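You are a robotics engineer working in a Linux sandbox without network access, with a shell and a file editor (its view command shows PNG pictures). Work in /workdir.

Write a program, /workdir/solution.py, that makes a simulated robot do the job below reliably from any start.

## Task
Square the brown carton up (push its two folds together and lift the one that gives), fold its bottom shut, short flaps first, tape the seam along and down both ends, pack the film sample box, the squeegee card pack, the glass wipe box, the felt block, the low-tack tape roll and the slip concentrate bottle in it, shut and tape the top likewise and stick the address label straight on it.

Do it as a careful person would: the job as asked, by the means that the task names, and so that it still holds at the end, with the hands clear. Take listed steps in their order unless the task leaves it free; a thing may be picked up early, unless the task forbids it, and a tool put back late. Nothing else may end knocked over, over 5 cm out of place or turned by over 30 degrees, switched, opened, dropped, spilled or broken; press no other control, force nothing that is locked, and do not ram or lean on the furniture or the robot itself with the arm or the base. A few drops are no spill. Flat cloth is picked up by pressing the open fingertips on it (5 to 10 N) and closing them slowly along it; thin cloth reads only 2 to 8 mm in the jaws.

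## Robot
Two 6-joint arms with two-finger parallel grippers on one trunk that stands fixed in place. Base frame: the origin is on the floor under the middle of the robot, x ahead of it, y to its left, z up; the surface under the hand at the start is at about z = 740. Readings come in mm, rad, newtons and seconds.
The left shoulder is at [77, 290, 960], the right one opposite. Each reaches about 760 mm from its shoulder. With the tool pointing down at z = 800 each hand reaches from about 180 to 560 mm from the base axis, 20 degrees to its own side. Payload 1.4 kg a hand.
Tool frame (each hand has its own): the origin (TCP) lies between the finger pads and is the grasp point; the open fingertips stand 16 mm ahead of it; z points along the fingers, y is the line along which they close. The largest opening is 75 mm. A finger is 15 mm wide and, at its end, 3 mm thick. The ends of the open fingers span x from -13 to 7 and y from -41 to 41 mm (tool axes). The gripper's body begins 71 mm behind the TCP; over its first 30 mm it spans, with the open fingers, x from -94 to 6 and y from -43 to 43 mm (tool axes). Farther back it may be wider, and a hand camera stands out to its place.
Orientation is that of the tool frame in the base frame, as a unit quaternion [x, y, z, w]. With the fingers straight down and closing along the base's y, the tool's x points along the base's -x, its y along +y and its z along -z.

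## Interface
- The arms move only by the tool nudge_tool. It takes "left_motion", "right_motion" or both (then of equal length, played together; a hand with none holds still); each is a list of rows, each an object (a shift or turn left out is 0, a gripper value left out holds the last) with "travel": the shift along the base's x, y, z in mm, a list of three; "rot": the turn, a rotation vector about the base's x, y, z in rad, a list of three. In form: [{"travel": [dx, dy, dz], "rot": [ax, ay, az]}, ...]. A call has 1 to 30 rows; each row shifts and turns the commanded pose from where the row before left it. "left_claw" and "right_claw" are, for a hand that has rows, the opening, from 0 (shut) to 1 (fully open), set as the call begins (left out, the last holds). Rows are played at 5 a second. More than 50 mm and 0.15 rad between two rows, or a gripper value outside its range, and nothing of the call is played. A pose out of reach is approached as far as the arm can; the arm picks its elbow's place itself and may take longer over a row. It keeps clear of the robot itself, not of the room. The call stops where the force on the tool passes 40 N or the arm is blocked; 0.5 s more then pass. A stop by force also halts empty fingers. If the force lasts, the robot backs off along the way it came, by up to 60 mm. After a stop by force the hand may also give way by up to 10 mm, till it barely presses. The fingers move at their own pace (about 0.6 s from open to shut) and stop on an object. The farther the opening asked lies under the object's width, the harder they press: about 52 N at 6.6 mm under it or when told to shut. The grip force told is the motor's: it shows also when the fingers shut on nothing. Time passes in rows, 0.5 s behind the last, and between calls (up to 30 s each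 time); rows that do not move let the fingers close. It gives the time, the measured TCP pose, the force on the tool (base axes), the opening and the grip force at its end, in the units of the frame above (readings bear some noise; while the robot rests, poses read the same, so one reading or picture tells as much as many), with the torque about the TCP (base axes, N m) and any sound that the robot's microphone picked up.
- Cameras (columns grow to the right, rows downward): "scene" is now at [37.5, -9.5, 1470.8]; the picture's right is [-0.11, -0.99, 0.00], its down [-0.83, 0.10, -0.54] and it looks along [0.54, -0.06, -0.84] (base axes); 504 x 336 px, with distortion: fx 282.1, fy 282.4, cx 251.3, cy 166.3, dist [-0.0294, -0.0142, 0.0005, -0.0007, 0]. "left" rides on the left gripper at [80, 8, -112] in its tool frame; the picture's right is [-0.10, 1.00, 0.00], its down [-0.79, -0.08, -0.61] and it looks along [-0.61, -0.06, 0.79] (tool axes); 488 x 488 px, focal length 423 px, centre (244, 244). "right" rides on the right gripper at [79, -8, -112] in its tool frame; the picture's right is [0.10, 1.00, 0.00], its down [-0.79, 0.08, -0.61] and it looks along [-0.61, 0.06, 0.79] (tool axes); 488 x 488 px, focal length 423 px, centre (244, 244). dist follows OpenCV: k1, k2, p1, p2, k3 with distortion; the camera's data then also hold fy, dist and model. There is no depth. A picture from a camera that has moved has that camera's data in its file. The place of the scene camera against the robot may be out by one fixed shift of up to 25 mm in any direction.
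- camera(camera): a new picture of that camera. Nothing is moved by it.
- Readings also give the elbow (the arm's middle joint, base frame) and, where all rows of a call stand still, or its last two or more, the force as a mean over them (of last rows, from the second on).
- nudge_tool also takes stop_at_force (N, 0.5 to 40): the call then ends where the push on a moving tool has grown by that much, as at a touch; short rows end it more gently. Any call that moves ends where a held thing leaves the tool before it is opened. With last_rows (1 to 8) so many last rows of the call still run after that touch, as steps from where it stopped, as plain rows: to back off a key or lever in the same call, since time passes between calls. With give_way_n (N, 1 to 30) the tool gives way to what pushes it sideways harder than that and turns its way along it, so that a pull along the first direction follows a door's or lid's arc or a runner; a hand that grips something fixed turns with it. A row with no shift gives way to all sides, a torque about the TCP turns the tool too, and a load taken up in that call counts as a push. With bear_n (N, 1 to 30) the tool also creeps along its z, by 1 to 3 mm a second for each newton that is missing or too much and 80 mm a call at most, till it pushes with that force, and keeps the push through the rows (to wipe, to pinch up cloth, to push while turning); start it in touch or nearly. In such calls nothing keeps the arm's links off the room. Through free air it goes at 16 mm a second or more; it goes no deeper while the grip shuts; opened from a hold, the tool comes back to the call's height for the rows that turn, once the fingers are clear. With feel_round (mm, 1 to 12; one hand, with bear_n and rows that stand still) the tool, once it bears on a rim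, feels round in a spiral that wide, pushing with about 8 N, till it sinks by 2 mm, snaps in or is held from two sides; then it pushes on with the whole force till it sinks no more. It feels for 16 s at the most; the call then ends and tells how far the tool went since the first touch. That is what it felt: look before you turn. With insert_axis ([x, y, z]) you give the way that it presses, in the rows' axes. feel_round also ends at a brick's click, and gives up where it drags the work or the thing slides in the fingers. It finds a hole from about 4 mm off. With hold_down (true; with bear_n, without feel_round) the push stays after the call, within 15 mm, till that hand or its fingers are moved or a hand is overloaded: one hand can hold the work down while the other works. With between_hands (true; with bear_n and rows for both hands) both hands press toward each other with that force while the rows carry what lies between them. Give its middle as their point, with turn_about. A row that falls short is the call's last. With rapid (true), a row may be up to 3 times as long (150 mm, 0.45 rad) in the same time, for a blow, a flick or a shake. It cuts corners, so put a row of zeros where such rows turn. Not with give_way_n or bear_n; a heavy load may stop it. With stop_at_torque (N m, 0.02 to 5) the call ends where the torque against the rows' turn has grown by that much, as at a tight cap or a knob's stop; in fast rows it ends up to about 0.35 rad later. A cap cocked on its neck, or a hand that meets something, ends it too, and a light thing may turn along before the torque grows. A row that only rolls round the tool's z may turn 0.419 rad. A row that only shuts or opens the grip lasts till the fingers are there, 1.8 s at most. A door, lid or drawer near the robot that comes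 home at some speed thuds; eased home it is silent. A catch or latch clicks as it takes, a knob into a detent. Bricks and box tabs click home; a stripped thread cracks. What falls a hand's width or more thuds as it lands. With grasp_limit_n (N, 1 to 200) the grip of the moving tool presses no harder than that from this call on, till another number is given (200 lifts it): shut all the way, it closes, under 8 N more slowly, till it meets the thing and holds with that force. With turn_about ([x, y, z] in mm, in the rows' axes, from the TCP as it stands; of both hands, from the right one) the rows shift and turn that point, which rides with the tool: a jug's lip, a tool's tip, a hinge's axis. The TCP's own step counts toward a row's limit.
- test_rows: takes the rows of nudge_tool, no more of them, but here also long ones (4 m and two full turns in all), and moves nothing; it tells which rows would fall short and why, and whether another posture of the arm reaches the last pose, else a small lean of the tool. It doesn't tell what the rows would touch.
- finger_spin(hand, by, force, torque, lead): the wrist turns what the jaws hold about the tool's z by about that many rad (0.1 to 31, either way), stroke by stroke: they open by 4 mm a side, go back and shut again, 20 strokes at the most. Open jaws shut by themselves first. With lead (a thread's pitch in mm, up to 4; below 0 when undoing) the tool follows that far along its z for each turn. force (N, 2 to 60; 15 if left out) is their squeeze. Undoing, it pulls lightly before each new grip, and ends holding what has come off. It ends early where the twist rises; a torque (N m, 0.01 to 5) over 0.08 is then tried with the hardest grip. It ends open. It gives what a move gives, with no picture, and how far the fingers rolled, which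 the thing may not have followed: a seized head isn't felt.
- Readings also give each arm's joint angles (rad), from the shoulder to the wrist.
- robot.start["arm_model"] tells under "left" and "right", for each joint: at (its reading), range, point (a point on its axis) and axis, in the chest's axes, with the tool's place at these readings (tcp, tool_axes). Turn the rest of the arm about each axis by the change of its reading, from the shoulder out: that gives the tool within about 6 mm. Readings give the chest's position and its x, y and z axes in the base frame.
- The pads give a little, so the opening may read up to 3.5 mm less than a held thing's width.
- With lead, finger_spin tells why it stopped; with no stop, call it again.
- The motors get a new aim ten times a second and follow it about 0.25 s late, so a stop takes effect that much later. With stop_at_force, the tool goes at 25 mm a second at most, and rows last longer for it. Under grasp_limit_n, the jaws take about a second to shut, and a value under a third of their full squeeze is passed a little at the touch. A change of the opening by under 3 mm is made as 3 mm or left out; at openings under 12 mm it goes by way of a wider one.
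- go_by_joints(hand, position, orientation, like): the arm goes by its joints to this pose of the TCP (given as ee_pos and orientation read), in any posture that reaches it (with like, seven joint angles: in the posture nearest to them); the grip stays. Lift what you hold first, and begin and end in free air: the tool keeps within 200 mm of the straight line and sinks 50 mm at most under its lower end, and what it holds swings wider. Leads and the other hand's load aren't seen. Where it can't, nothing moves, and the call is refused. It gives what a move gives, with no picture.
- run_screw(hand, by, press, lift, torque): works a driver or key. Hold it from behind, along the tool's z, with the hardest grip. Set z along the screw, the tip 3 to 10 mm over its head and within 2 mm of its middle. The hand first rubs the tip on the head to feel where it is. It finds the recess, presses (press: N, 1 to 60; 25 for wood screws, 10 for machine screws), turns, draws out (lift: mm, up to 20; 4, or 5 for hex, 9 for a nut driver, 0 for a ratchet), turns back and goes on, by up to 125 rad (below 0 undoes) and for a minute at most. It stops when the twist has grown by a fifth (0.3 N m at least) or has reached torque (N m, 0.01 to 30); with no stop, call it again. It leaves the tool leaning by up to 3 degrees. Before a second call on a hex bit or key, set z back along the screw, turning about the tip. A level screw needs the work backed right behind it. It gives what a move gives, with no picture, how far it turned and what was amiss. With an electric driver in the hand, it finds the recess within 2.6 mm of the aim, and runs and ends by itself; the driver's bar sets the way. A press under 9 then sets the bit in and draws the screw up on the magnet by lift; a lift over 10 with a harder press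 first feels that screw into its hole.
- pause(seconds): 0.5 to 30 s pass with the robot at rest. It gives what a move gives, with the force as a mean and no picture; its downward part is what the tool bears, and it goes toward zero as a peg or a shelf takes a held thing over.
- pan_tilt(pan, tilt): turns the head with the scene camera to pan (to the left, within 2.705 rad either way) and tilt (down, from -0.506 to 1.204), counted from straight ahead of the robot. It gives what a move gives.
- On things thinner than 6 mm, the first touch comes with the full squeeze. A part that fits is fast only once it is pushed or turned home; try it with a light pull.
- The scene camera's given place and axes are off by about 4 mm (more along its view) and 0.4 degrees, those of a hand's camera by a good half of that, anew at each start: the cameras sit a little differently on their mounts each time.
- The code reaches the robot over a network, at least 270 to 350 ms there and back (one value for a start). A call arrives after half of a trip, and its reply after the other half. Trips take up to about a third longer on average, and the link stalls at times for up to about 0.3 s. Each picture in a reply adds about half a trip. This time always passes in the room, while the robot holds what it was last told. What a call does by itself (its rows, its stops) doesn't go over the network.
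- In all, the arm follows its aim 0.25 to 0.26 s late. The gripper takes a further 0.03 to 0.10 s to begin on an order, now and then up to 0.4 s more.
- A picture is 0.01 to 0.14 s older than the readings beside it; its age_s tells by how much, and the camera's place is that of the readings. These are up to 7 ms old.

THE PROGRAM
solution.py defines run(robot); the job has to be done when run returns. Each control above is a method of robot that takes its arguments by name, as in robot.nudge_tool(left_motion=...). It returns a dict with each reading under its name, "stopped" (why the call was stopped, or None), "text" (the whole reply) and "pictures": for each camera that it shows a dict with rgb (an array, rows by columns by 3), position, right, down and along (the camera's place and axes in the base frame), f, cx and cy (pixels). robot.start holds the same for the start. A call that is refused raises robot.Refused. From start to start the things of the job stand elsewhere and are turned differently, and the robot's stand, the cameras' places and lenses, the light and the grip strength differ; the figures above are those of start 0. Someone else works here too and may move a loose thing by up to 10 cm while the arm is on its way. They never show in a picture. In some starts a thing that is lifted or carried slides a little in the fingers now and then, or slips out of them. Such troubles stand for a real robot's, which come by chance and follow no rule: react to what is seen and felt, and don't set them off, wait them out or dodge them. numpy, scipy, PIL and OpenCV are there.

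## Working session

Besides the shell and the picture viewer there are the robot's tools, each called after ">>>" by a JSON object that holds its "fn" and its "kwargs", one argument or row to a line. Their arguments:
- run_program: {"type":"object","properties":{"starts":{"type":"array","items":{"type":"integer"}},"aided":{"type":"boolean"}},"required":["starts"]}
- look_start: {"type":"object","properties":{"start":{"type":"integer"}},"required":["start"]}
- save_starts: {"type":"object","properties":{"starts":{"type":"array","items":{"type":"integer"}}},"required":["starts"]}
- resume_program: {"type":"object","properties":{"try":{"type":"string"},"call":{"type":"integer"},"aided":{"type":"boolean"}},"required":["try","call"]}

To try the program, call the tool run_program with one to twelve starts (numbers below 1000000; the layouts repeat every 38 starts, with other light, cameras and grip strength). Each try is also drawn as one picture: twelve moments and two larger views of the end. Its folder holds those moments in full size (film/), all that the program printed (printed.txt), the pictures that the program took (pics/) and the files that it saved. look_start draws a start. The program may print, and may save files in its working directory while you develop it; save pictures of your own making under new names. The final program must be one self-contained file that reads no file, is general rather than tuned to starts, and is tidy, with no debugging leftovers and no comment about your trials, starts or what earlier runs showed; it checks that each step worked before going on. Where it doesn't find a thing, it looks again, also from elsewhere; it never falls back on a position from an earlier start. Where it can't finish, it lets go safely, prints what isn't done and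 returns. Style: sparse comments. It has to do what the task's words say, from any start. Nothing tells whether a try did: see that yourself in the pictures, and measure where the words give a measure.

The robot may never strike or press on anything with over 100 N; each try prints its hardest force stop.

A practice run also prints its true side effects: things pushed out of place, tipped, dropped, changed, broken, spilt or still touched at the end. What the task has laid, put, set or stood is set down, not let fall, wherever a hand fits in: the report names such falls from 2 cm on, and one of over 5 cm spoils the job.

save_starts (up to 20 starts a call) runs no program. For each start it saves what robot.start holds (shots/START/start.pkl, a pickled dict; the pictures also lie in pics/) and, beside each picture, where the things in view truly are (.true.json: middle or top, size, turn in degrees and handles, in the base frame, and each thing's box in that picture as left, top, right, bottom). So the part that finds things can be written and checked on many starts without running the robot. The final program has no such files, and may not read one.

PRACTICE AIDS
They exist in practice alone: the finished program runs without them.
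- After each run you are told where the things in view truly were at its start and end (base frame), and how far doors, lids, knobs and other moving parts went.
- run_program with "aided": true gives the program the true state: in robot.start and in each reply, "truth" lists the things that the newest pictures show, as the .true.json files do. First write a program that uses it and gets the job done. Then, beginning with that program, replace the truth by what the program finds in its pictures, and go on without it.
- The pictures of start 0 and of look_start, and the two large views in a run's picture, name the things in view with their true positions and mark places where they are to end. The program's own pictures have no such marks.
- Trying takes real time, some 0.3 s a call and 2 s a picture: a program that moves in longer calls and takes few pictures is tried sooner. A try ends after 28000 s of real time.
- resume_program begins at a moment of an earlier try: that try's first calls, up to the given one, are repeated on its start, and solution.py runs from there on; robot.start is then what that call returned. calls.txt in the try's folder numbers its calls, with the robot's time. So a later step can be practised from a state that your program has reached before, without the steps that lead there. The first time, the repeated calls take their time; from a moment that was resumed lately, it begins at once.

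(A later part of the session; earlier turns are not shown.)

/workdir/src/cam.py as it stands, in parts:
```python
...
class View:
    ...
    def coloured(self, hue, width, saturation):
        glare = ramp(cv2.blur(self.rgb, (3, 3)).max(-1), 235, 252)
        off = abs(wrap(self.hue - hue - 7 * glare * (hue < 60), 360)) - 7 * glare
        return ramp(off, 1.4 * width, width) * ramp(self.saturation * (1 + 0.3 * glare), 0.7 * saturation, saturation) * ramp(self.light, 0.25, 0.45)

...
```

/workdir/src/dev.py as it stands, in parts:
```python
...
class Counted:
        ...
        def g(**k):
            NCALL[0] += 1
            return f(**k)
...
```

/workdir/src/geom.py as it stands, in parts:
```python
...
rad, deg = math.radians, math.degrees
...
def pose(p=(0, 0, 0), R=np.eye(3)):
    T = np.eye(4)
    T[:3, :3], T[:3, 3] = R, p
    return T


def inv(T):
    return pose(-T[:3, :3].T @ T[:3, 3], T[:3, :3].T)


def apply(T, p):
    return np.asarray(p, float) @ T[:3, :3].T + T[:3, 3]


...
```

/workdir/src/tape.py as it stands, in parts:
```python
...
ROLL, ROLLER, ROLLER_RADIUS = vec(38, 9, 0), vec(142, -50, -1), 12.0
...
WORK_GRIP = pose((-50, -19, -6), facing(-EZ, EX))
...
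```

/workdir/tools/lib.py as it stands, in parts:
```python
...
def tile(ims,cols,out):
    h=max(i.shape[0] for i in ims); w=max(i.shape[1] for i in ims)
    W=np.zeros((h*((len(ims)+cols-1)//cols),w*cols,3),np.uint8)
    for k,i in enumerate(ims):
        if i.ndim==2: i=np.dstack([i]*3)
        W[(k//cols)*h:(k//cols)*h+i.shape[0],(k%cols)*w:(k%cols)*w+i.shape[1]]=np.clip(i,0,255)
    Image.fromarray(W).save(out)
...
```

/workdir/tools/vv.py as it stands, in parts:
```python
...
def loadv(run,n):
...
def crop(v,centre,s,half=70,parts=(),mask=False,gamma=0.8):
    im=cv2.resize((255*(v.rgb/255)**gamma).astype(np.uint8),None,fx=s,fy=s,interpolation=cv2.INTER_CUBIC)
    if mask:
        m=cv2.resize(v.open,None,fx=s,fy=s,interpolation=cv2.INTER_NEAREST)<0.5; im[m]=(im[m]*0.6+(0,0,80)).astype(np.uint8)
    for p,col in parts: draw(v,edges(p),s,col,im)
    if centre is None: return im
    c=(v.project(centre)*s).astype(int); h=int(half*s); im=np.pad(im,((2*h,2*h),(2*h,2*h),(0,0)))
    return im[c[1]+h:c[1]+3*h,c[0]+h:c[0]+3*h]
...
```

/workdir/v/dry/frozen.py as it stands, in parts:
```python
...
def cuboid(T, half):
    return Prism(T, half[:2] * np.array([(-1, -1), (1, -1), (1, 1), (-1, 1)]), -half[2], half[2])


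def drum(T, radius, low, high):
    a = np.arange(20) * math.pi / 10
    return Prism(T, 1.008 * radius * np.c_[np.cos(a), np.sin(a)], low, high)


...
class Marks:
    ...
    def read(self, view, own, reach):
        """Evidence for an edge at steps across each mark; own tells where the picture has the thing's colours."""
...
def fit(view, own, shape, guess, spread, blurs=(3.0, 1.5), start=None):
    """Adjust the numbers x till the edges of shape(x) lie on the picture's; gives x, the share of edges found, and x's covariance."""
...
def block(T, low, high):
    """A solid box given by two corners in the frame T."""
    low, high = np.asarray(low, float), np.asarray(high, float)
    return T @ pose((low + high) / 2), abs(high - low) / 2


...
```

```bash
cd /workdir && grep -B4 -A3 "would meet the other arm" runs/075_start49/log.txt | sed -E 's/ +/ /g' | cut -c1-200; grep -c "out of reach" runs/075_start*/log.txt; grep -h "out of reach" runs/075_start*/log.txt | sed -E 's/.*\] (left|right) hand.*row [0-9]+: ([a-z ]*).*/\1 \2/' | sort | uniq -c; cat src/plan.py
```

```text
 press 1188s box 414,-94,792 yaw-36 sh90 Bb90 Bt90 Ft15 Lt90 Rt90 | l e-4,3,1 F-2,2,8 r e0,1,-4 F8,4,5 
 press 1190s box 414,-94,792 yaw-36 sh90 Bb90 Bt90 Ft39 Lt90 Rt90 | l e-4,3,1 F-2,2,8 r e-2,-2,-8 F3,1,8 
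 press 1192s box 414,-95,792 yaw-36 sh90 Rb89 Bt90 Ft73 Lt90 Rt90 | l e-4,3,1 F-2,2,8 r e-8,-7,-26 F4,1,5 
 press 1194s box 414,-95,792 yaw-36 sh90 Rb89 Bt90 Ft86 Lt90 Rt90 | l e-4,3,1 F-2,2,8 r e-6,-1,-5 F-5,-1,12 
 >> [1213.8] right hand out of reach, approached as far as the arm can: row 8 (row 8: the arm would meet the other arm; short by 16.0 mm and 0.017 rad)
 rebase right [1.7 2.2 9.4]
survey v105 1219s 0.96 0.93 101 at 405,-96,794 y-35 sh89 | err [-2 -1 2] r[0 0 0] sh-1 Ft46/? Bt51/53 Lt90/? Rt86/?
CK shut top 1219s call +584 cpu 97
runs/075_start48/log.txt:2
runs/075_start49/log.txt:1
runs/075_start50/log.txt:0
runs/075_start51/log.txt:3
runs/075_start52/log.txt:0
runs/075_start53/log.txt:0
      3 right the arm would meet the other arm
      3 right the arm would meet the robot


# ---------------------------------------------------------------- laying out the work

def standing(x, y, yaw, end):
    """The square carton on the table with one end up; with the top up its bottom is shut."""
    box = Carton(level(x, y, yaw) @ pose(R=rot(EY, math.pi * (end == 'bottom'))), math.pi / 2)
    box.flaps.update({(wall, 'bottom'): math.pi / 2 * (end == 'top') for wall in RIM})
    return box.settled()


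def lazy_best(rough, exact):
    """The best of (bound, item) options by a costly score that never exceeds the bound."""
    best = (-1e3, None)
    for bound, item in sorted(rough, key=lambda o: -o[0])[:60]:
        if bound > best[0]:
            best = max(best, (exact(bound, item), item), key=rating)
    return best


class Planning:
    @contextlib.contextmanager
    def supposing(self, box, without=(), gun=False):
        """Plan as if the carton stood elsewhere and the named things were gone, or the gun in the hand."""
        b, arm = self.bot, self.bot.arm['right']
        kept = self.box, b.solids, arm.holds
        self.box, arm.holds = box, gun_balls(WORK_GRIP) if gun else arm.holds
        b.solids = {**{name: group for name, group in b.solids.items() if name not in without}, 'carton': box.solids()}
        try:
            yield
        finally:
            self.box, b.solids, arm.holds = kept

    def on_table(self, points):
        return min((points[:, :2] - np.maximum(self.bounds[0], (200, -900))).min(), (self.bounds[1] - points[:, :2]).min()) - 10

    def standing_room(self, box, overhang):
        points = beads(box.solids(), 50)[:, :3]
        fixed = [solid for name in ('poster', 'feeder') for solid in self.bot.solids.get(name, [])]
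        return min(distances(points, fixed).min() - 25, self.on_table(points) + overhang, 25)

    def choose_spots(self):
        """Choose where the carton is to stand for folding and taping, and where for packing."""
        b, loose = self.bot, ['gun'] + [good.name for good in self.goods]

        def toll(spot):
            return 0.07 * norm((spot - (425, -85, rad(138))) * (1, 1, 250))

        def roughly(spot):
            with self.supposing(standing(*spot, 'top'), loose, gun=True):
                room = b.merit('right', self.tape_path(self.seam('top')), skip=['arm', 'carton'], opening=22)
                return min(room, self.standing_room(self.box, 40), 18) - toll(spot), spot

        def thoroughly(bound, spot):
            with self.supposing(standing(*spot, 'top'), loose, gun=True):
                S = self.seam('top')
                room = min(max(way[0] for way in self.side_hold(S)) + 8, b.merit('left', [self.seam_hold(S, 80)], skip=['arm', 'carton']))
            with self.supposing(standing(*spot, 'top'), loose):
                for wall in SHORT if room > -10 else []:
                    room = min(room, max(way[0] for way in self.soles(wall, 'top', SIDES, [0])) + 14)
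            return min(bound, room - toll(spot))
        spots = [vec(x, y, rad(a)) for x in range(405, 526, 20) for y in range(-145, 40, 20) for a in (126, 132, 138, 144, 151)]
        self.tape_spot, = self.choose([lazy_best(map(roughly, spots), thoroughly)], 'tape the carton here', -15)

        def packing():
            for bearing in np.radians(range(-44, -14, 3)):
                spot = vec(60 + 413 * math.cos(bearing), 300 + 413 * math.sin(bearing), bearing + math.pi)
                yield self.standing_room(standing(*spot, 'top'), 75) - 0.3 * abs(deg(bearing) + 39), spot
        self.pack_spot, = self.choose(packing(), 'pack the carton here', -15)
        self.flat_goal = self.flat_spot(loose[1:])
        print('   spots', self.flat_goal * (1, 1, 57.3), self.tape_spot * (1, 1, 57.3), self.pack_spot * (1, 1, 57.3)) #DEV

    def work_zone(self):
        """Balls that fill the room which the carton and the hands have yet to sweep."""
        boxes, stations, balls = [standing(*self.pack_spot, 'top')], [self.tape_spot], []
        if self.box.shear < rad(70):
            here, F = place_of(self.box.pose), self.ground(lying(*self.flat_goal).pose)
            boxes += [lying(*(here + t * self.flat_change(self.flat_goal))) for t in np.linspace(0, 1, 5)] + [lying_on(F, a) for a in (90, 140)]
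            stations.append(F[:3, 3])
            for h, T in (('left', prop(8, 25)), ('left', prop(8, 40)), ('left', shifted(prop(8, 40), (-35, 0, 12))), ('right', raiser(16, 2))):
                hand = hand_balls(h, 0)
                balls.append(np.c_[apply(F @ T, hand[:, :3]), hand[:, 3]])
        if 'top' not in self.done and self.upper_end() != 'top':
            boxes += [standing(*(self.tape_spot + t * (self.pack_spot - self.tape_spot)), 'top') for t in (0.3, 0.6)]
            balls.append([(*spot[:2], TABLE + 50, 160) for spot in np.linspace(stations[0], stations[-1], 4)])
        return np.concatenate(balls + [beads(box.solids(), 30) for box in boxes])

    def off_work(self, solids):
        return (distances(self.zone[:, :3], solids) - self.zone[:, 3]).min() - 12

    def within_reach(self, good):
        """Whether the left hand could get at a good with the carton standing ready to be packed."""
        with self.supposing(standing(*self.pack_spot, 'top'), [other.name for other in self.goods]):
            return self.best_grip(good)[0] > -4 or any(way[0] > -1 for way in self.drags(good))

    def clear_table(self):
        """Move those goods aside that lie in the carton's way, or that the left hand could not get at later."""
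        failed, fine = collections.Counter(), set()
        for _ in range(24):
            self.zone, amiss = self.work_zone(), []
            for good in self.waiting():
                if failed[good.name] < 3 and good.pose.tobytes() not in fine:
                    if self.off_work([good.solid()]) > 0 and self.within_reach(good):
                        fine.add(good.pose.tobytes())
                    else:
                        amiss.append((min(self.best_grip(good)[0], 0) + 0.02 * good.pose[1, 3] - 100 * failed[good.name], good))
            if not amiss:
                return
            good = max(amiss, key=rating)[1]
            print('   clearing', good.name, good.pose[:2, 3]) #DEV
            try:
                if failed[good.name] == 1:
                    self.drag(good, aside=True)
                else:
                    self.shift_good(good, 15)
            except Trouble as why:
                print('   clearing failed:', why) #DEV
                self.hands_off()
                self.take_stock()
                failed[good.name] += 1
```

```bash
cd /workdir && sed -n 95,252p src/fold.py; W=140 tools/lg 75_50 'CK move it to be taped' 'CK gun top' | grep -v -E "stock|poster" | cut -c1-135| tail -42
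```

```text
        self.alone(h, astride @ pose((0, 0, -55)), claw={h: 60})
        if self.stirred():
            return
        b.settle(h)
        b.move(**{h: astride}, speed=60)
        b.move(**{h: grip}, claw={h: 0}, least=3, rest=3)
        self.note('pinched w%.1f' % b.width(h)) #DEV
        if not 0.5 < b.width(h) < 8:
            b.move(claw={h: 60}, rest=2)
            b.move(**{h: astride @ pose((0, 0, -55))})
            raise Trouble('the flap is not in the fingers')
        arm.grasp(1.0, inv(held)[:3, 3], arm.holds, 60)
        b.move(**{h: path[:-1]}, speed=110, spin=0.45, rest=2)
        self.note('path') #DEV
        b.move(**{h: [path[-1], shifted(goal, -4 * EZ) @ held]}, speed=35)
        self.note('down') #DEV
        arm.release()
        b.move(claw={h: 30}, rest=2)
        self.note('open') #DEV
        b.move(**{h: [goal @ held @ pose((0, 0, -40)), shifted(goal @ held @ pose((0, 0, -50)), 15 * EZ)]}, speed=70)
        self.resurvey([box.moved(goal), box.moved(box.pose)])

    def soles(self, wall, end, hands, shifts):
        """Ways to fold a flap inward, each with its score."""
        b, box = self.bot, self.box
        angles = np.linspace(deg(box.flaps[wall, end]), 86, 10)
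        rest = {'carton': box.solids(but=[(wall, end)] + [(w, end) for w in RIM if box.flaps[w, end] > rad(30 if wall in LONG else 70)])}
        for h, shift, heading, roll in itertools.product(hands, shifts, (0, 20, -20, 180, 160, 200), range(-90, 91, 30)):
            C = shifted(box.crease(wall, end), shift * self.seam(end)[:3, 0])
            steps = list(sole_path(C, rad(heading), rad(roll), angles))
            sweep = [shifted(steps[0][0], 30 * EZ)] + [T for T, _, _ in steps[::3]]
            score = b.merit(h, sweep, skip=['arm'], opening=0, instead=rest)
            yield score - 10 * abs(math.sin(rad(heading))) - 0.04 * (abs(roll) + abs(shift)), h, shift, heading, roll, sweep, steps

    def pins(self, wall, end, beside):
        """Ways to hold a flap down with the left fingertips while the one on the wall beside is folded."""
        b, box = self.bot, self.box
        C, leftward = box.crease(wall, end), self.seam(end)[:3, 0]
        away = np.sign(C[:3, 0] @ (leftward if wall in LONG else C[:3, 3] - box.crease(beside, end)[:3, 3]))
        rest = {'carton': box.solids(but=[(wall, end)])}
        angles = np.linspace(min(box.flaps[wall, end], rad(85)), math.pi / 2, 3)
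        for out, veer, lean, roll in itertools.product((65, 85) if wall in LONG else (20, 32), (0, 20, -20), (15, 30, 45, 55), (180, 135, 225, 90, -90)):
            R = leaning(heading_of(-leftward) + rad(veer), rad(lean), rad(roll))
            poses = [pointed(apply(box.crease(wall, end, a), (away * out, BOARD, 50)), R) for a in angles]
            poses = [shifted(poses[0], z * EZ) for z in (60, 15)] + poses
            yield b.merit('left', poses[::2], skip=['arm', 'fingers'], opening=0, instead=rest) - 0.03 * lean, out, veer, lean, roll, poses

    def pairs(self, soles, pins, besides=()):
        """Ways to fold a flap with the right hand while the left one, also clear of some poses besides, pins another."""
        b = self.bot
        soles, pins = (sorted(options, key=lambda o: -o[0])[:n] for options, n in ((soles, 20), (pins, 50)))
        down, up = (b.arm['left'].balls(np.array([b.posture('left', o[-1][k]) for o in pins]), 0) for k in (-1, 0))
        for score, _, *way, sweep, steps in soles:
            right = [b.arm['right'].balls(b.posture('right', T), 0) for T in [*sweep, *besides]]
            room = np.min([ball_gaps(down, r) for r in right] + [ball_gaps(up, right[-1 if besides else 0])], 0) - 8
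            for (own, *how, poses), gap in zip(pins, room):
                yield min(score, own, gap) + 0.1 * min(own, gap, 25), *way, *how, sweep, steps, poses

    def pin(self, poses, force):
        b = self.bot
        b.move(left=poses[1], speed=80)
        b.settle('left', within=2)
        b.move(left=poses[2:], press={'left': -force * EZ}, speed=35)
        self.note('pinned') #DEV

    def unpin(self, poses):
        self.bot.move(left=poses[1::-1], press={'left': np.zeros(3)}, speed=80)

    def bear(self, h, steps, force):
        """Bring a flap down under the hand's flank; gives the poses passed, which are all unless it jammed or was missed."""
        b = self.bot
        b.settle(h, within=2.5)
        b.move(**{h: steps[0][0]}, speed=50)
        for begin, end in ((1, 3), (3, 5), (5, 7), (7, 10)):
            b.arm[h].contact = steps[end - 2][1]
            stop = b.move(**{h: [T for T, _, _ in steps[begin:end]]}, press={h: force * steps[end - 1][2]}, speed=35)
            self.note('press') #DEV
            if stop or not -28 < b.error(h)[2] < 22:
                return [T for T, _, _ in steps[:end - 1]]
        return [T for T, _, _ in steps]

    def ease(self, h, passed, above):
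        back = passed[-2:2:-1] + [shifted(passed[min(2, len(passed) - 1)], 15 * EZ), above]
        self.bot.move(**{h: back}, press={h: np.zeros(3)}, speed=90)
        self.bot.arm[h].contact = TIP

    def fold_short(self, wall, end, dwell):
        b = self.bot
        h, *_, sweep, steps = self.choose(self.soles(wall, end, SIDES, [0]), 'fold a short %s flap' % end, -8)
        self.alone(h, sweep[0], claw={h: 0})
        if not self.stirred():
            passed = self.bear(h, steps, 5.5)
            if len(passed) == len(steps):
                b.pause(dwell)
                self.box.flaps[wall, end] = rad(50)
            self.ease(h, passed, sweep[0])

    def long_ways(self, wall, end, pins, besides=()):
        return self.pairs(self.soles(wall, end, ['right'], (-15, -45, -70)), pins, besides)

    def fold_long(self, end, near, first, second):
        """Fold both long flaps with the right hand, while the left pins the near short flap and then the first long one."""
        b, box = self.bot, self.box
        what = 'fold the long %s flaps' % end
        *_, sweep, steps, pin = self.choose(self.long_ways(first, end, self.pins(near, end, first)), what, -8)
        self.together(left=pin[0], right=sweep[0], claw={'left': 0, 'right': 0})
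        if self.stirred():
            return
        self.pin(pin, 3.5)
        passed = self.bear('right', steps, 8.0)
        self.unpin(pin)
        if len(passed) == len(steps):
            box.flaps.update({(first, end): rad(90), (near, end): rad(90)})
            self.survey()
            pin = self.choose(self.long_ways(second, end, self.pins(first, end, second), sweep), what, -8)[-1]
            b.travel(left=pin[0])
            self.pin(pin, 6.5)
            self.ease('right', passed, sweep[0])
            self.survey()
            *_, sweep, steps, _ = self.choose(self.long_ways(second, end, [(25, pin[-1:])]), what, -8)
            b.travel(right=sweep[0])
            passed = self.bear('right', steps, 8.0)
            if len(passed) == len(steps):
                b.pause(15)
                box.flaps[second, end] = rad(52)
            self.unpin([pin[0], shifted(pin[1], 10 * EZ)])
            box.flaps[first, end] = rad(52)
        self.ease('right', passed, sweep[0])

    def straddles(self, wall, end, depth):
        b, box = self.bot, self.box
        C, rest = box.crease(wall, end), {'carton': [box.flap(w, end) for w in LONG]}
        for h, side, lean in itertools.product(SIDES, (1, -1), range(-45, 46, 5)):
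            R = facing((math.sin(rad(lean)), 0, -math.cos(rad(lean))), side * EX)
            poses = [C @ pointed((0.5 * depth * math.tan(rad(lean)), -15, z), R) for z in (65, 20, 0, -depth)]
            score = b.merit(h, poses, skip=['carton', 'arm'], opening=60)
            if score > -10:
                yield min(score, b.merit(h, poses, skip=['arm'], opening=60, instead=rest) + 8) - 0.1 * abs(lean), h, lean, poses

    def break_crease(self, wall, end, depth, gap, dwell):
        """With a finger each side of the wall, bend the flap well past level so that it stays down."""
        b, box = self.bot, self.box
        h, _, (above, touch, level, deep) = self.choose(self.straddles(wall, end, depth), 'set the %s %s flap' % (wall, end), -8)
        self.alone(h, above, claw={h: 60})
        if self.stirred():
            return
        b.settle(h, within=2)
        b.move(**{h: [touch, level]}, press={h: -7 * EZ}, speed=50)
        self.note('level') #DEV
        if b.error(h)[2] < 15:
            b.move(**{h: deep}, press={h: -6 * EZ}, speed=40)
            self.note('deep') #DEV
            b.move(**{h: shifted(deep, 8 * box.crease(wall, end)[:3, 1])}, claw={h: gap}, press={h: -4 * EZ}, least=2, rest=2)
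            self.note('squeezed') #DEV
            b.pause(dwell)
            b.move(**{h: deep}, claw={h: 60}, least=2, rest=1)
            box.flaps[wall, end] = rad(87)
        b.move(**{h: [level, above]}, press={h: np.zeros(3)}, speed=90)
 press 1211s box 413,-61,792 yaw-41 sh89 Bb90 Rb89 Ft-2 Rt12 | l e4,-2,2 F1,0,1 r e5,-5,-1 F5,-1,3 
 press 1213s box 412,-61,792 yaw-41 sh89 Bb90 Rb89 Ft-2 Rt31 | l e4,-2,2 F1,0,1 r e4,-5,1 F5,0,4 
 press 1214s box 412,-61,792 yaw-41 sh89 Bb90 Rb89 Ft-2 Rt57 | l e4,-2,2 F1,0,1 r e0,-1,-5 F4,1,4 
 press 1216s box 412,-61,792 yaw-41 sh89 Bb90 Rb89 Ft-2 Rt91 | l e4,-2,2 F1,0,1 r e-2,-4,-8 F4,0,3 
survey v107 1227s 0.93 0.84 93 at 426,-61,794 y-40 sh89 Rt50/?
CK shut top 1227s call +596
 choose set the right top flap [5.4, 'right', -20]
survey v108 1232s 0.95 0.83 85 at 426,-61,794 y-40 sh89 Rt50/50
 level 1236s box 412,-61,792 yaw-41 sh89 Bb90 Rb89 Ft-2 Rt104 | l e4,-2,1 F1,0,1 r e-6,0,-12 F1,1,3 
 deep 1237s box 412,-61,792 yaw-41 sh89 Bb90 Fb90 Rb89 Rt127 | l e3,-2,1 F1,0,1 r e-8,-1,-10 F1,0,3 
 squeezed 1239s box 403,-62,792 yaw-38 sh89 Bb90 Fb90 Rb89 Rt147 | l e3,-2,1 F1,0,1 r e-11,-1,-10 F0,1,1 
survey v109 1263s 0.94 0.88 97 at 418,-62,794 y-37 sh89 Rt86/?
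CK shut top 1263s call +606
 choose fold a short top flap [11.3, 'right', 0, 160, -30]
survey v110 1268s 0.94 0.95 48 at 417,-63,794 y-37 sh89 Rt86/89
 press 1273s box 403,-63,792 yaw-38 sh89 Bb89 Ft-2 Lt17 Rt89 | l e3,-3,1 F1,0,1 r e-4,0,-3 F-2,0,5 
 press 1275s box 403,-63,792 yaw-38 sh89 Bb89 Ft-2 Lt39 Rt89 | l e3,-3,1 F1,0,1 r e-1,-2,-5 F-1,-1,5 
 press 1277s box 403,-63,792 yaw-38 sh89 Bb89 Ft-2 Lt61 Rt89 | l e3,-3,1 F1,0,1 r e-1,-3,-9 F-1,-1,3 
 press 1279s box 403,-63,792 yaw-38 sh89 Bb89 Ft-2 Lt90 Rt100 | l e3,-3,1 F1,0,1 r e-1,-3,-7 F-1,-1,4 
survey v111 1292s 0.94 0.93 103 at 418,-63,794 y-37 sh89 Lt46/? Rt86/?
CK shut top 1292s call +618
 choose fold the long top flaps [5.6, -15, 0, -90, 20, 20, 55, 180]
survey v112 1298s 0.88 0.95 41 at 417,-63,794 y-37 sh89 Lt46/52 Rt86/89
 pinned 1306s box 403,-63,792 yaw-38 sh89 Bb90 Fb89 Ft-2 Lt96 | l e0,1,-3 F3,-1,1 r e0,-2,-4 F-3,-3,-2 
 press 1312s box 404,-63,792 yaw-38 sh89 Fb90 Bt16 Ft-2 Lt96 Rt89 | l e0,1,-3 F2,-1,1 r e-3,-2,-8 F-3,-4,6 
 press 1313s box 404,-63,792 yaw-38 sh89 Fb90 Bt35 Ft-2 Lt97 Rt89 | l e1,3,-3 F3,-1,0 r e-4,-3,-6 F-3,-4,8 
 press 1315s box 401,-66,792 yaw-35 sh89 Fb90 Bt58 Ft-2 Lt98 Rt89 | l e2,6,-5 F4,-1,-1 r e-1,-3,-11 F0,-1,5 
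 press 1317s box 401,-66,792 yaw-35 sh89 Bt90 Ft-2 Lt98 Rt91 | l e2,5,-5 F4,-1,-1 r e-3,-4,-15 F1,1,4 
survey v113 1319s 0.80 0.97 23 at 416,-66,794 y-33 sh89 | err [1 0 2] r[0 0 2] sh0 Bt90/90 Lt90/90 Rt86/91
 choose fold the long top flaps [-0.8, -45, 160, 90, 85, -20, 45, 225]
 pinned 1330s box 401,-67,792 yaw-35 sh89 Bt90 Ft-2 Lt90 Rt91 | l e-4,6,2 F-2,2,7 r e-2,-4,-15 F1,1,4 
survey v114 1333s 0.86 0.97 36 at 415,-74,794 y-36 sh89 Bt90/90 Lt90/? Rt86/90
 choose fold the long top flaps [0.3, -70, 160, 90]
 press 1346s box 401,-73,792 yaw-38 sh89 Bb90 Bt90 Ft14 Rt90 | l e-2,4,2 F0,0,6 r e-1,2,-5 F8,4,4 
 press 1347s box 401,-73,792 yaw-38 sh89 Bb90 Bt90 Ft36 Rt90 | l e-2,4,2 F0,0,6 r e-2,1,-6 F6,3,6 
 press 1349s box 401,-73,792 yaw-38 sh89 Rb89 Bt90 Ft73 Rt90 | l e-2,4,2 F0,0,6 r e-9,-7,-28 F7,2,3 
 rebase right [-0.2 1.8 -6.4]
survey v115 1358s 0.94 0.94 107 at 417,-72,794 y-35 sh89 Ft38/? Bt50/52 Lt89/? Rt85/?
CK shut top 1358s call +652
 confirm v116 0.89 0.93 [ 429. -533. 769.]
 gun gripped w21.8 1374s nobox | l e4,-2,3 F1,-1,2 
CK gun top 1375s call +662
```

```bash
cd /workdir && cat src/see.py; grep -n "def gun_shape" -A14 src/find.py; grep -n "def gun_colours" -A8 src/find.py; grep -n "def confirm" -A22 src/sight.py; grep -n "def look" -A28 src/sight.py
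```

```text
# ---------------------------------------------------------------- matching shapes to pictures

class Prism:
    """A convex solid: a counter-clockwise polygon drawn out along the z of its frame."""

    def __init__(self, T, polygon, low, high):
        self.pose, self.polygon, self.levels = T, np.asarray(polygon, float), (low, high)

    def corners(self):
        return apply(self.pose, [(x, y, z) for z in self.levels for x, y in self.polygon])

    def planes(self):
        side = np.roll(self.polygon, -1, 0) - self.polygon
        normals = np.r_[np.c_[side[:, 1], -side[:, 0], 0 * side[:, 0]] / np.linalg.norm(side, axis=1)[:, None], [-EZ, EZ]] @ self.pose[:3, :3].T
        return normals, (normals * self.corners()[[*range(len(side)), 0, -1]]).sum(1)

    def edges(self):
        """Two corners and two faces for each edge."""
        n = len(self.polygon)
        return [edge for i in range(n) for edge in ((i, (i + 1) % n, i, n), (n + i, n + (i + 1) % n, i, n + 1), (i, n + i, (i - 1) % n, i))]


def cuboid(T, half):
    return Prism(T, half[:2] * np.array([(-1, -1), (1, -1), (1, 1), (-1, 1)]), -half[2], half[2])


def drum(T, radius, low, high):
    a = np.arange(20) * math.pi / 10
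    return Prism(T, 1.008 * radius * np.c_[np.cos(a), np.sin(a)], low, high)


class Groove:
    """A dark line on a surface."""

    def __init__(self, T, a, b):
        self.ends = apply(T, [a, b])

    def corners(self):
        return self.ends


def corners_of(prisms):
    return [p.corners() for p in prisms]


def cast(origin, rays, prisms):
    """For each ray how far along it the first solid is met, and the normal there."""
    best, normal = np.full(len(rays), np.inf), np.zeros((len(rays), 3))
    for prism in prisms:
        normals, offsets = prism.planes()
        rate = rays @ normals.T
        t = (offsets - normals @ origin) / np.where(abs(rate) < 1e-9, 1e-9, rate)
        enter = np.where(rate < 0, t, -np.inf)
        hit = (enter.max(1) < np.minimum(np.where(rate >= 0, t, np.inf).min(1), best)) & (enter.max(1) > 0)
        best[hit], normal[hit] = enter.max(1)[hit], normals[enter.argmax(1)[hit]]
    return best, normal


OUTLINE, INNER, GROOVE = range(3)


class Marks:
    """Points along the edges of a shape that a view should show, as blends of the shape's corners."""

    def __init__(self, view, parts, spacing=4.0):
        eye, corners, rows, start = view.pose[:3, 3], np.concatenate(corners_of(parts)), [], 0
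        pixels, prisms = view.project(corners), [part for part in parts if isinstance(part, Prism)]
        for prism in prisms:
            normals, offsets = prism.planes()
            front, own = normals @ eye > offsets, pixels[start:start + 2 * len(prism.polygon)]
            width = np.min([np.ptp(prism.polygon, axis=0).min(), np.ptp(prism.levels)]) * view.focal[0] / norm(corners[start] - eye)
            for a, b, f, g in prism.edges():
                if front[f] != front[g] or front[f] and normals[f] @ normals[g] < 0.7 and width > 4:
                    n = min(int(norm(own[a] - own[b]) / spacing + 0.7), 150)
                    rows += [(start + a, start + b, (i + 0.5) / n, 0, *own.mean(0)) for i in range(n)]
            start += len(own)
        for a in range(start, len(corners), 2):
            n = min(int(norm(pixels[a] - pixels[a + 1]) / spacing), 150)
            rows += [(a, a + 1, (i + 0.5) / n, 1, 0, 0) for i in range(n)]
        rows = np.array(rows).reshape(-1, 6)
        self.ends, self.share = rows[:, :2].astype(int), rows[:, 2:3]
        points = self.points(corners)
        here = view.project(points)
        along = view.project(points + 0.01 * (corners[self.ends[:, 1]] - corners[self.ends[:, 0]])) - here
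        across = along[:, ::-1] * (1, -1) / (np.linalg.norm(along, axis=1)[:, None] + 1e-9)
        across *= np.where((across * (here - rows[:, 4:])).sum(1) < 0, -1, 1)[:, None]
        depth = apply(inv(view.pose), points)[:, 2]
        seen = (cast(eye, points - eye, prisms)[0] > 1 - 2.5 / np.maximum(depth, 1)) & view.inside(here, -40) & (depth > 30)
        (near, facet), (far, beyond) = (cast(eye, view.rays(here + k * across), prisms) for k in (-2.0, 2.0))
        flush = ((facet * beyond).sum(1) > 0.97) & (abs(np.minimum(far, 1e4) - depth) < 0.025 * depth)
        self.kind = np.where(rows[:, 3] > 0, GROOVE, np.where(np.isinf(far), OUTLINE, INNER))
        keep = seen & (~flush | (self.kind == GROOVE))
        self.ends, self.share, self.kind, self.here, self.across = self.ends[keep], self.share[keep], self.kind[keep], here[keep], across[keep]

    def points(self, corners):
        return corners[self.ends[:, 0]] * (1 - self.share) + corners[self.ends[:, 1]] * self.share

    def offsets(self, pixels):
        return ((pixels - self.here) * self.across).sum(1)

    def read(self, view, own, reach):
        """Evidence for an edge at steps across each mark; own tells where the picture has the thing's colours."""
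        step = max(0.5, reach / 30)
        self.steps = np.arange(-reach - 4, reach + 4.01, step)
        line = self.here[:, None] + self.steps[:, None] * self.across[:, None]
        side = 1.2 * self.across[:, None, ::-1] * (1, -1)
        colour = sum(sample(view.balanced, line + k * side) for k in (-1, 0, 1)) / 3
        mine, k = sample(own.astype(np.float32), line), max(1, round(2.5 / step))
        within, without = np.roll(mine, k, 1), np.roll(mine, -k, 1)
        level = ndimage.maximum_filter1d(colour.max(-1), 2 * k + 1, 1) + 0.5
        slope = np.linalg.norm(ndimage.gaussian_filter1d(colour, max(0.7 / step, 0.7), 1, order=1), axis=-1) / step / level
        dip = ndimage.gaussian_filter1d(colour[..., 0], max(1.6 / step, 1), 1, order=2) / step ** 2 / level
        evidence = np.choose(self.kind[:, None], [slope * within * (1 - 0.8 * without) / 0.05, slope * np.maximum(within, without) / 0.035,
                                                  np.maximum(dip, 0) * np.minimum(np.roll(mine, 2 * k, 1), np.roll(mine, -2 * k, 1)) / 0.004])
        self.clear = ndimage.minimum_filter1d(sample(view.open, line) * view.inside(line, 1), 2 * k + 1, 1)
        peak = evidence / (ndimage.maximum_filter1d(evidence, 2 * k + 1, 1) + 1e-6)
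        self.evidence = np.minimum(evidence, 1.0) ** 2 * peak ** 6 * self.clear * step

    def match(self, offsets, spread):
        """Where across each mark the edge is likeliest to be, and how sure that is."""
        nearness = np.exp(-0.5 * ((self.steps - offsets[:, None]) / spread) ** 2)
        weights = self.evidence * nearness
        total = weights.sum(1)
        return weights @ self.steps / (total + 1e-9), total / (total + 0.25), (self.clear * nearness).sum(1) / nearness.sum(1).clip(1e-9)


def slopes(f, x, steps):
    here = f(x)
    return here, np.column_stack([(f(x + d) - here) / d.sum() for d in np.diag(steps)])


def fit(view, own, shape, guess, spread, blurs=(3.0, 1.5), start=None):
    """Adjust the numbers x till the edges of shape(x) lie on the picture's; gives x, the share of edges found, and x's covariance."""
    x, spread, share, normal = np.array(guess if start is None else start, float), np.asarray(spread, float), 0.0, None
    for blur in blurs:
        marks = Marks(view, shape(x))
        if len(marks.kind) < 8:
            return x, 0.0, np.diag(spread ** 2)
        marks.read(view, own, 3.5 * blur)
        offsets, J = slopes(lambda y: marks.offsets(view.project(marks.points(np.concatenate(corners_of(shape(y)))))), x, 1e-3 * spread)
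        for width in blur * vec(1.3, 1.3, 1, 1, 0.8, 0.8, 0.7):
            target, sure, clear = marks.match(offsets, width)
            weight = sure * np.where(marks.kind == INNER, 0.5, 1.0) / (0.5 + 0.4 * width) ** 2
            normal = (J.T * weight) @ J + np.diag(spread ** -2)
            change = np.linalg.solve(normal, (J.T * weight) @ (target - offsets) + (guess - x) / spread ** 2)
            x, offsets = x + change, offsets + J @ change
        outer = (marks.kind == OUTLINE) * clear
        share = float((np.minimum(sure / 0.75, 1) * outer).sum() / (outer.sum() + 3))
    return x, share, np.linalg.inv(normal)


def support(view, own, parts):
    """How many more of a shape's edges the picture shows than not."""
    marks = Marks(view, parts, 3.0)
    marks.read(view, own, 3)
    _, sure, clear = marks.match(np.zeros(len(marks.kind)), 1.3)
    return float(((sure - np.where(marks.kind == OUTLINE, 0.45, 0.25)) * clear).sum())


def cover(view, own, prisms):
    """The share of a shape's outline that has its colours."""
    mask = view.paint(corners_of(prisms)) * view.open
    return float((mask * own).sum() / (mask.sum() + 5))


def search(view, own, shape, guesses, reach):
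    """Slide each guess (x, y, ...) by up to reach mm to where its outline covers its colours best; the best come first."""
    gain, found = np.minimum((2 * own - 1) * view.open, view.worktop).astype(np.float32), []
    for guess in guesses:
        x = np.array(guess, float)
        for span in (reach, min(reach, 12.0)):
            clouds = corners_of(shape(x))
            middle = np.concatenate(clouds).mean(0)
            J = (view.project(middle + np.eye(3)[:2]) - view.project(middle)).T
            left, top, wide, high = cv2.boundingRect(view.paint(clouds).astype(np.uint8))
            if not wide:
                break
            k = int(min(span * abs(J).max(), 200)) + 1
            window = np.pad(gain, k)[top:top + high + 2 * k, left:left + wide + 2 * k]
            scores = cv2.matchTemplate(window, view.paint(clouds)[top:top + high, left:left + wide], cv2.TM_CCORR)
            scores -= 1e-3 * np.hypot(*np.mgrid[-k:k + 1, -k:k + 1])
            x[:2] = view.on_level(view.project(middle) + cv2.minMaxLoc(scores)[3] - k, middle[2])[:2] - middle[:2] + x[:2]
        found.append(((view.paint(corners_of(shape(x))) * gain).sum(), x))
    return [x for _, x in sorted(found, key=lambda a: -a[0])]
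112:def gun_shape(G):
113-    return [drum(G @ pose(ROLL), 53.5, -24, 24), cuboid(*block(G, (-153, -30, -15), (-30, -8, 15)))]
114-
115-
116-def gun_colours(view):
117-    return np.maximum(view.coloured(2, 9, 0.42), view.coloured(24, 12, 0.55))
118-
119-
120-def spot_gun(view, free):
121-    own = gun_colours(view)
122-    for blob in blobs(own * free, 300)[:3]:
123-        middle = view.on_level(blob, GUN_LEVEL).mean(0)
124-
125-        def shape(x):
126-            return gun_shape(level(*x, GUN_LEVEL))
116:def gun_colours(view):
117-    return np.maximum(view.coloured(2, 9, 0.42), view.coloured(24, 12, 0.55))
118-
119-
120-def spot_gun(view, free):
121-    own = gun_colours(view)
122-    for blob in blobs(own * free, 300)[:3]:
123-        middle = view.on_level(blob, GUN_LEVEL).mean(0)
124-
255:    def confirm(self, h, name, shape, colours, guess, spread):
256-        """Refine a thing's place with a hand's camera. If it isn't there, look for it elsewhere and give None."""
257-        view = self.look(h)
258-        own, blur = colours(view), max(1.0, zoom(view, np.concatenate(corners_of(shape(guess))).mean(0)))
259-        fits = [fit(view, own, shape, start, spread, (5 * blur, 2.5 * blur, blur)) for start in [guess] + search(view, own, shape, [guess], 50)]
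260-        x, share, _ = max(fits, key=lambda f: f[1] + cover(view, own, shape(f[0])))
261-        self.confirmed(view, shape(x), share, cover(view, own, shape(x))) #DEV
262-        if share > 0.55 and cover(view, own, shape(x)) > 0.7:
263-            return x
264-        doubts = sum(norm(place - guess[:2]) < 7 for place in self.doubts)
265-        self.doubts.append(guess[:2])
266-        if doubts % 3 == 2:
267-            return guess
268-        if name in self.take_stock() or doubts:
269-            self.seek(name, guess[:2])
270-        return None
271-
272-    def take_stock(self):
273-        """With the arms out of the way, find everything that lies on the table; gives the names of the things not seen."""
274-        b = self.bot
275-        self.retire()
276-        view = self.look('scene')
277-        if self.box.shear < 2 * FLAT_SHEAR:
52:    def look(self, name, skip=()):
53-        """A new view, from where its camera truly is and with the robot's own parts left out."""
54-        b = self.bot
55-        reply = b.robot.camera(camera=name)
56-        b.last = {**b.last, **reply}
57-        view = View(reply['pictures'][name])
58-        view.given = view.pose
59-        if name in SIDES:
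60-            view.pose = b.at(name) @ inv(b.reading(name)) @ view.given @ small(b.arm[name].skew[16:])
61-            view.open *= 1 - view.paint([apply(b.at(name), cloud) for cloud in finger_clouds(b.width(name))], 7)
62-        else:
63-            view.pose = scene_pose(view.given, self.scene_error)
64-        for h in SIDES:
65-            if h != name:
66-                centres, radii = b.arm[h].balls(b.posture(h, b.at(h)), skip=skip)
67-                view.hide_balls(centres[0], radii + 12)
68-        if self.bounds is not None:
69-            view.worktop = over_table(view, self.bounds)
70-        self.saw(name, view) #DEV
71-        return view
72-
73-    def sight_flat(self, name, reach):
74-        b, view = self.bot, self.look(name)
75-        seen = Sighting(view, self.box.pose, reach)
76-        if name in SIDES:
77-            reading, way = b.reading(name), b.arm[name].way
78-            seen.camera = lambda skew: b.arm[name].true(reading, skew, way) @ inv(reading) @ view.given @ small(skew[16:])
79-        else:
80-            seen.camera = lambda error: scene_pose(view.given, error)
```

```bash
cd /workdir && cat > /tmp/a.py <<'E'
import sys,re; sys.argv=['x']; exec(open('/workdir/tools/vv.py').read().split("if __name__")[0])
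print=builtins.print
rows=[]; ims=[]
for s in range(48,54):
    R='runs/075_start%d'%s
    for m in re.finditer(r'gun held v(\d+)',open(R+'/log.txt').read()):
        v=loadv(R,m[1]); d=v.d; g=d['truth']['red tape gun']; H=d['at']['right']
        G=H@inv(WORK_GRIP); c=apply(inv(G),apply(d['gauge'],g['centre'])); hd=apply(inv(G),apply(d['gauge'],g['handles'][0]))
        piv=-deg(math.atan2(hd[2]-c[2],93))
        red=v.coloured(2,9,0.42); orange=v.coloured(28,10,0.45)
        def hub(x): return [drum(G@pose(ROLL+x[:3]),40,24,29)]
        x,sh,_=fit(v,red,hub,(0,0,0),(8,3,8),(30,15,6,3,1.5))
        def roll(x): return [drum(G@pose(ROLL+x[:3]),53.5,-24,24)]
        y,sh2,_=fit(v,orange,roll,(0,0,0),(8,3,8),(30,15,6,3,1.5))
        print(s,m[1],'true dx %.1f piv %.1f'%(hd[0]+93,piv),'hub',x,'%.2f'%sh,'roll',y,'%.2f'%sh2)
        if len(ims)<6 and (s in(48,53)) and int(m[1]) in (57,119,55,63,126): ims.append(crop(v,None,0.8,parts=[(hub(x),(0,255,0)),(roll(y),(0,255,255)),([cuboid(*block(G,(-153,-30,-15),(-30,-8,15)))],(255,255,0))]))
tile(ims,3,'v/a.png')
E
python3 /tmp/a.py
```

```text
48 57 true dx 3.8 piv -0.3 hub [ 3.3  0.9 -8.5] 0.87 roll [ 2.2 -0.9  2.1] 0.75
48 110 true dx 0.3 piv -0.7 hub [ 1.5  0.7 -7.3] 0.88 roll [ 0.2 -0.9  2.3] 0.73
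48 119 true dx -18.2 piv -1.1 hub [-20.2  -1.3 -11.5] 0.69 roll [-25.4 -11.3 -18.4] 0.29
48 126 true dx -10.5 piv -0.7 hub [-10.7   0.6  -9. ] 0.71 roll [-10.9  -0.6   2.1] 0.78
48 133 true dx -1.6 piv -0.4 hub [-0.8  0.3 -7.9] 0.88 roll [-1.9 -1.1  1.5] 0.68
49 56 true dx 2.5 piv -1.1 hub [  1.6  -0.7 -10. ] 0.93 roll [ 1.1 -2.3  1.3] 0.70
49 111 true dx 2.6 piv -0.4 hub [ 2.7 -0.7 -9.1] 0.93 roll [ 2.4 -2.2  2.1] 0.71
50 55 true dx 0.9 piv -3.9 hub [  4.    1.7 -16.2] 0.92 roll [17.7 -4.4 24.4] 0.54
50 62 true dx -0.8 piv -0.3 hub [ 1.3  1.4 -9.5] 0.92 roll [ 9.6 -2.5 17.1] 0.55
50 119 true dx -1.4 piv -0.6 hub [  0.3   1.  -10.7] 0.92 roll [ 6.9 -4.5 12.2] 0.49
50 127 true dx -1.7 piv -0.6 hub [ -0.    1.2 -10.3] 0.93 roll [ 8.2 -3.1 15.3] 0.46
50 135 true dx -1.7 piv -0.7 hub [ 0.2  1.6 -9.5] 0.90 roll [14.  -4.1 25.4] 0.41
50 143 true dx 0.1 piv -3.0 hub [  3.    1.4 -13.7] 0.92 roll [ 5.5 -1.3  3.8] 0.66
51 57 true dx 3.7 piv -1.1 hub [ 4.8 -0.5 -5.1] 0.92 roll [14.5 -7.8 22.7] 0.45
51 111 true dx 1.0 piv -1.3 hub [ 1.7 -0.5 -5.9] 0.93 roll [10.8 -7.9 19.9] 0.47
51 124 true dx 3.4 piv -1.0 hub [ 5.  -1.1 -5.4] 0.92 roll [22.4  3.6 45.6] 0.44
52 55 true dx 1.0 piv -0.9 hub [  0.4   0.1 -11.7] 0.66 roll [ 1.7 -0.7  4.3] 0.71
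52 62 true dx 0.8 piv -0.1 hub [  1.3   0.3 -10. ] 0.73 roll [ 1.8 -0.7  3.2] 0.72
52 69 true dx -1.7 piv -0.3 hub [ -2.   -0.4 -13.9] 0.70 roll [-1.2 -1.   0.7] 0.73
52 121 true dx 3.5 piv -0.6 hub [ 4.6  0.8 -8.7] 0.93 roll [ 4.6 -0.5  3.3] 0.79
53 55 true dx 1.9 piv -7.0 hub [  2.4  -0.3 -17.7] 0.92 roll [13.8 -9.3 17.7] 0.53
53 63 true dx 0.7 piv -0.4 hub [ -2.5  -1.4 -14.3] 0.66 roll [18.  -0.8 36.2] 0.43
53 118 true dx 3.4 piv -6.6 hub [  4.6   0.  -17.6] 0.91 roll [ 3.3 -1.  -6.1] 0.87
53 126 true dx 3.3 piv -0.7 hub [ 2.8 -0.9 -8.6] 0.86 roll [ 2.6 -2.4  2.2] 0.75
```

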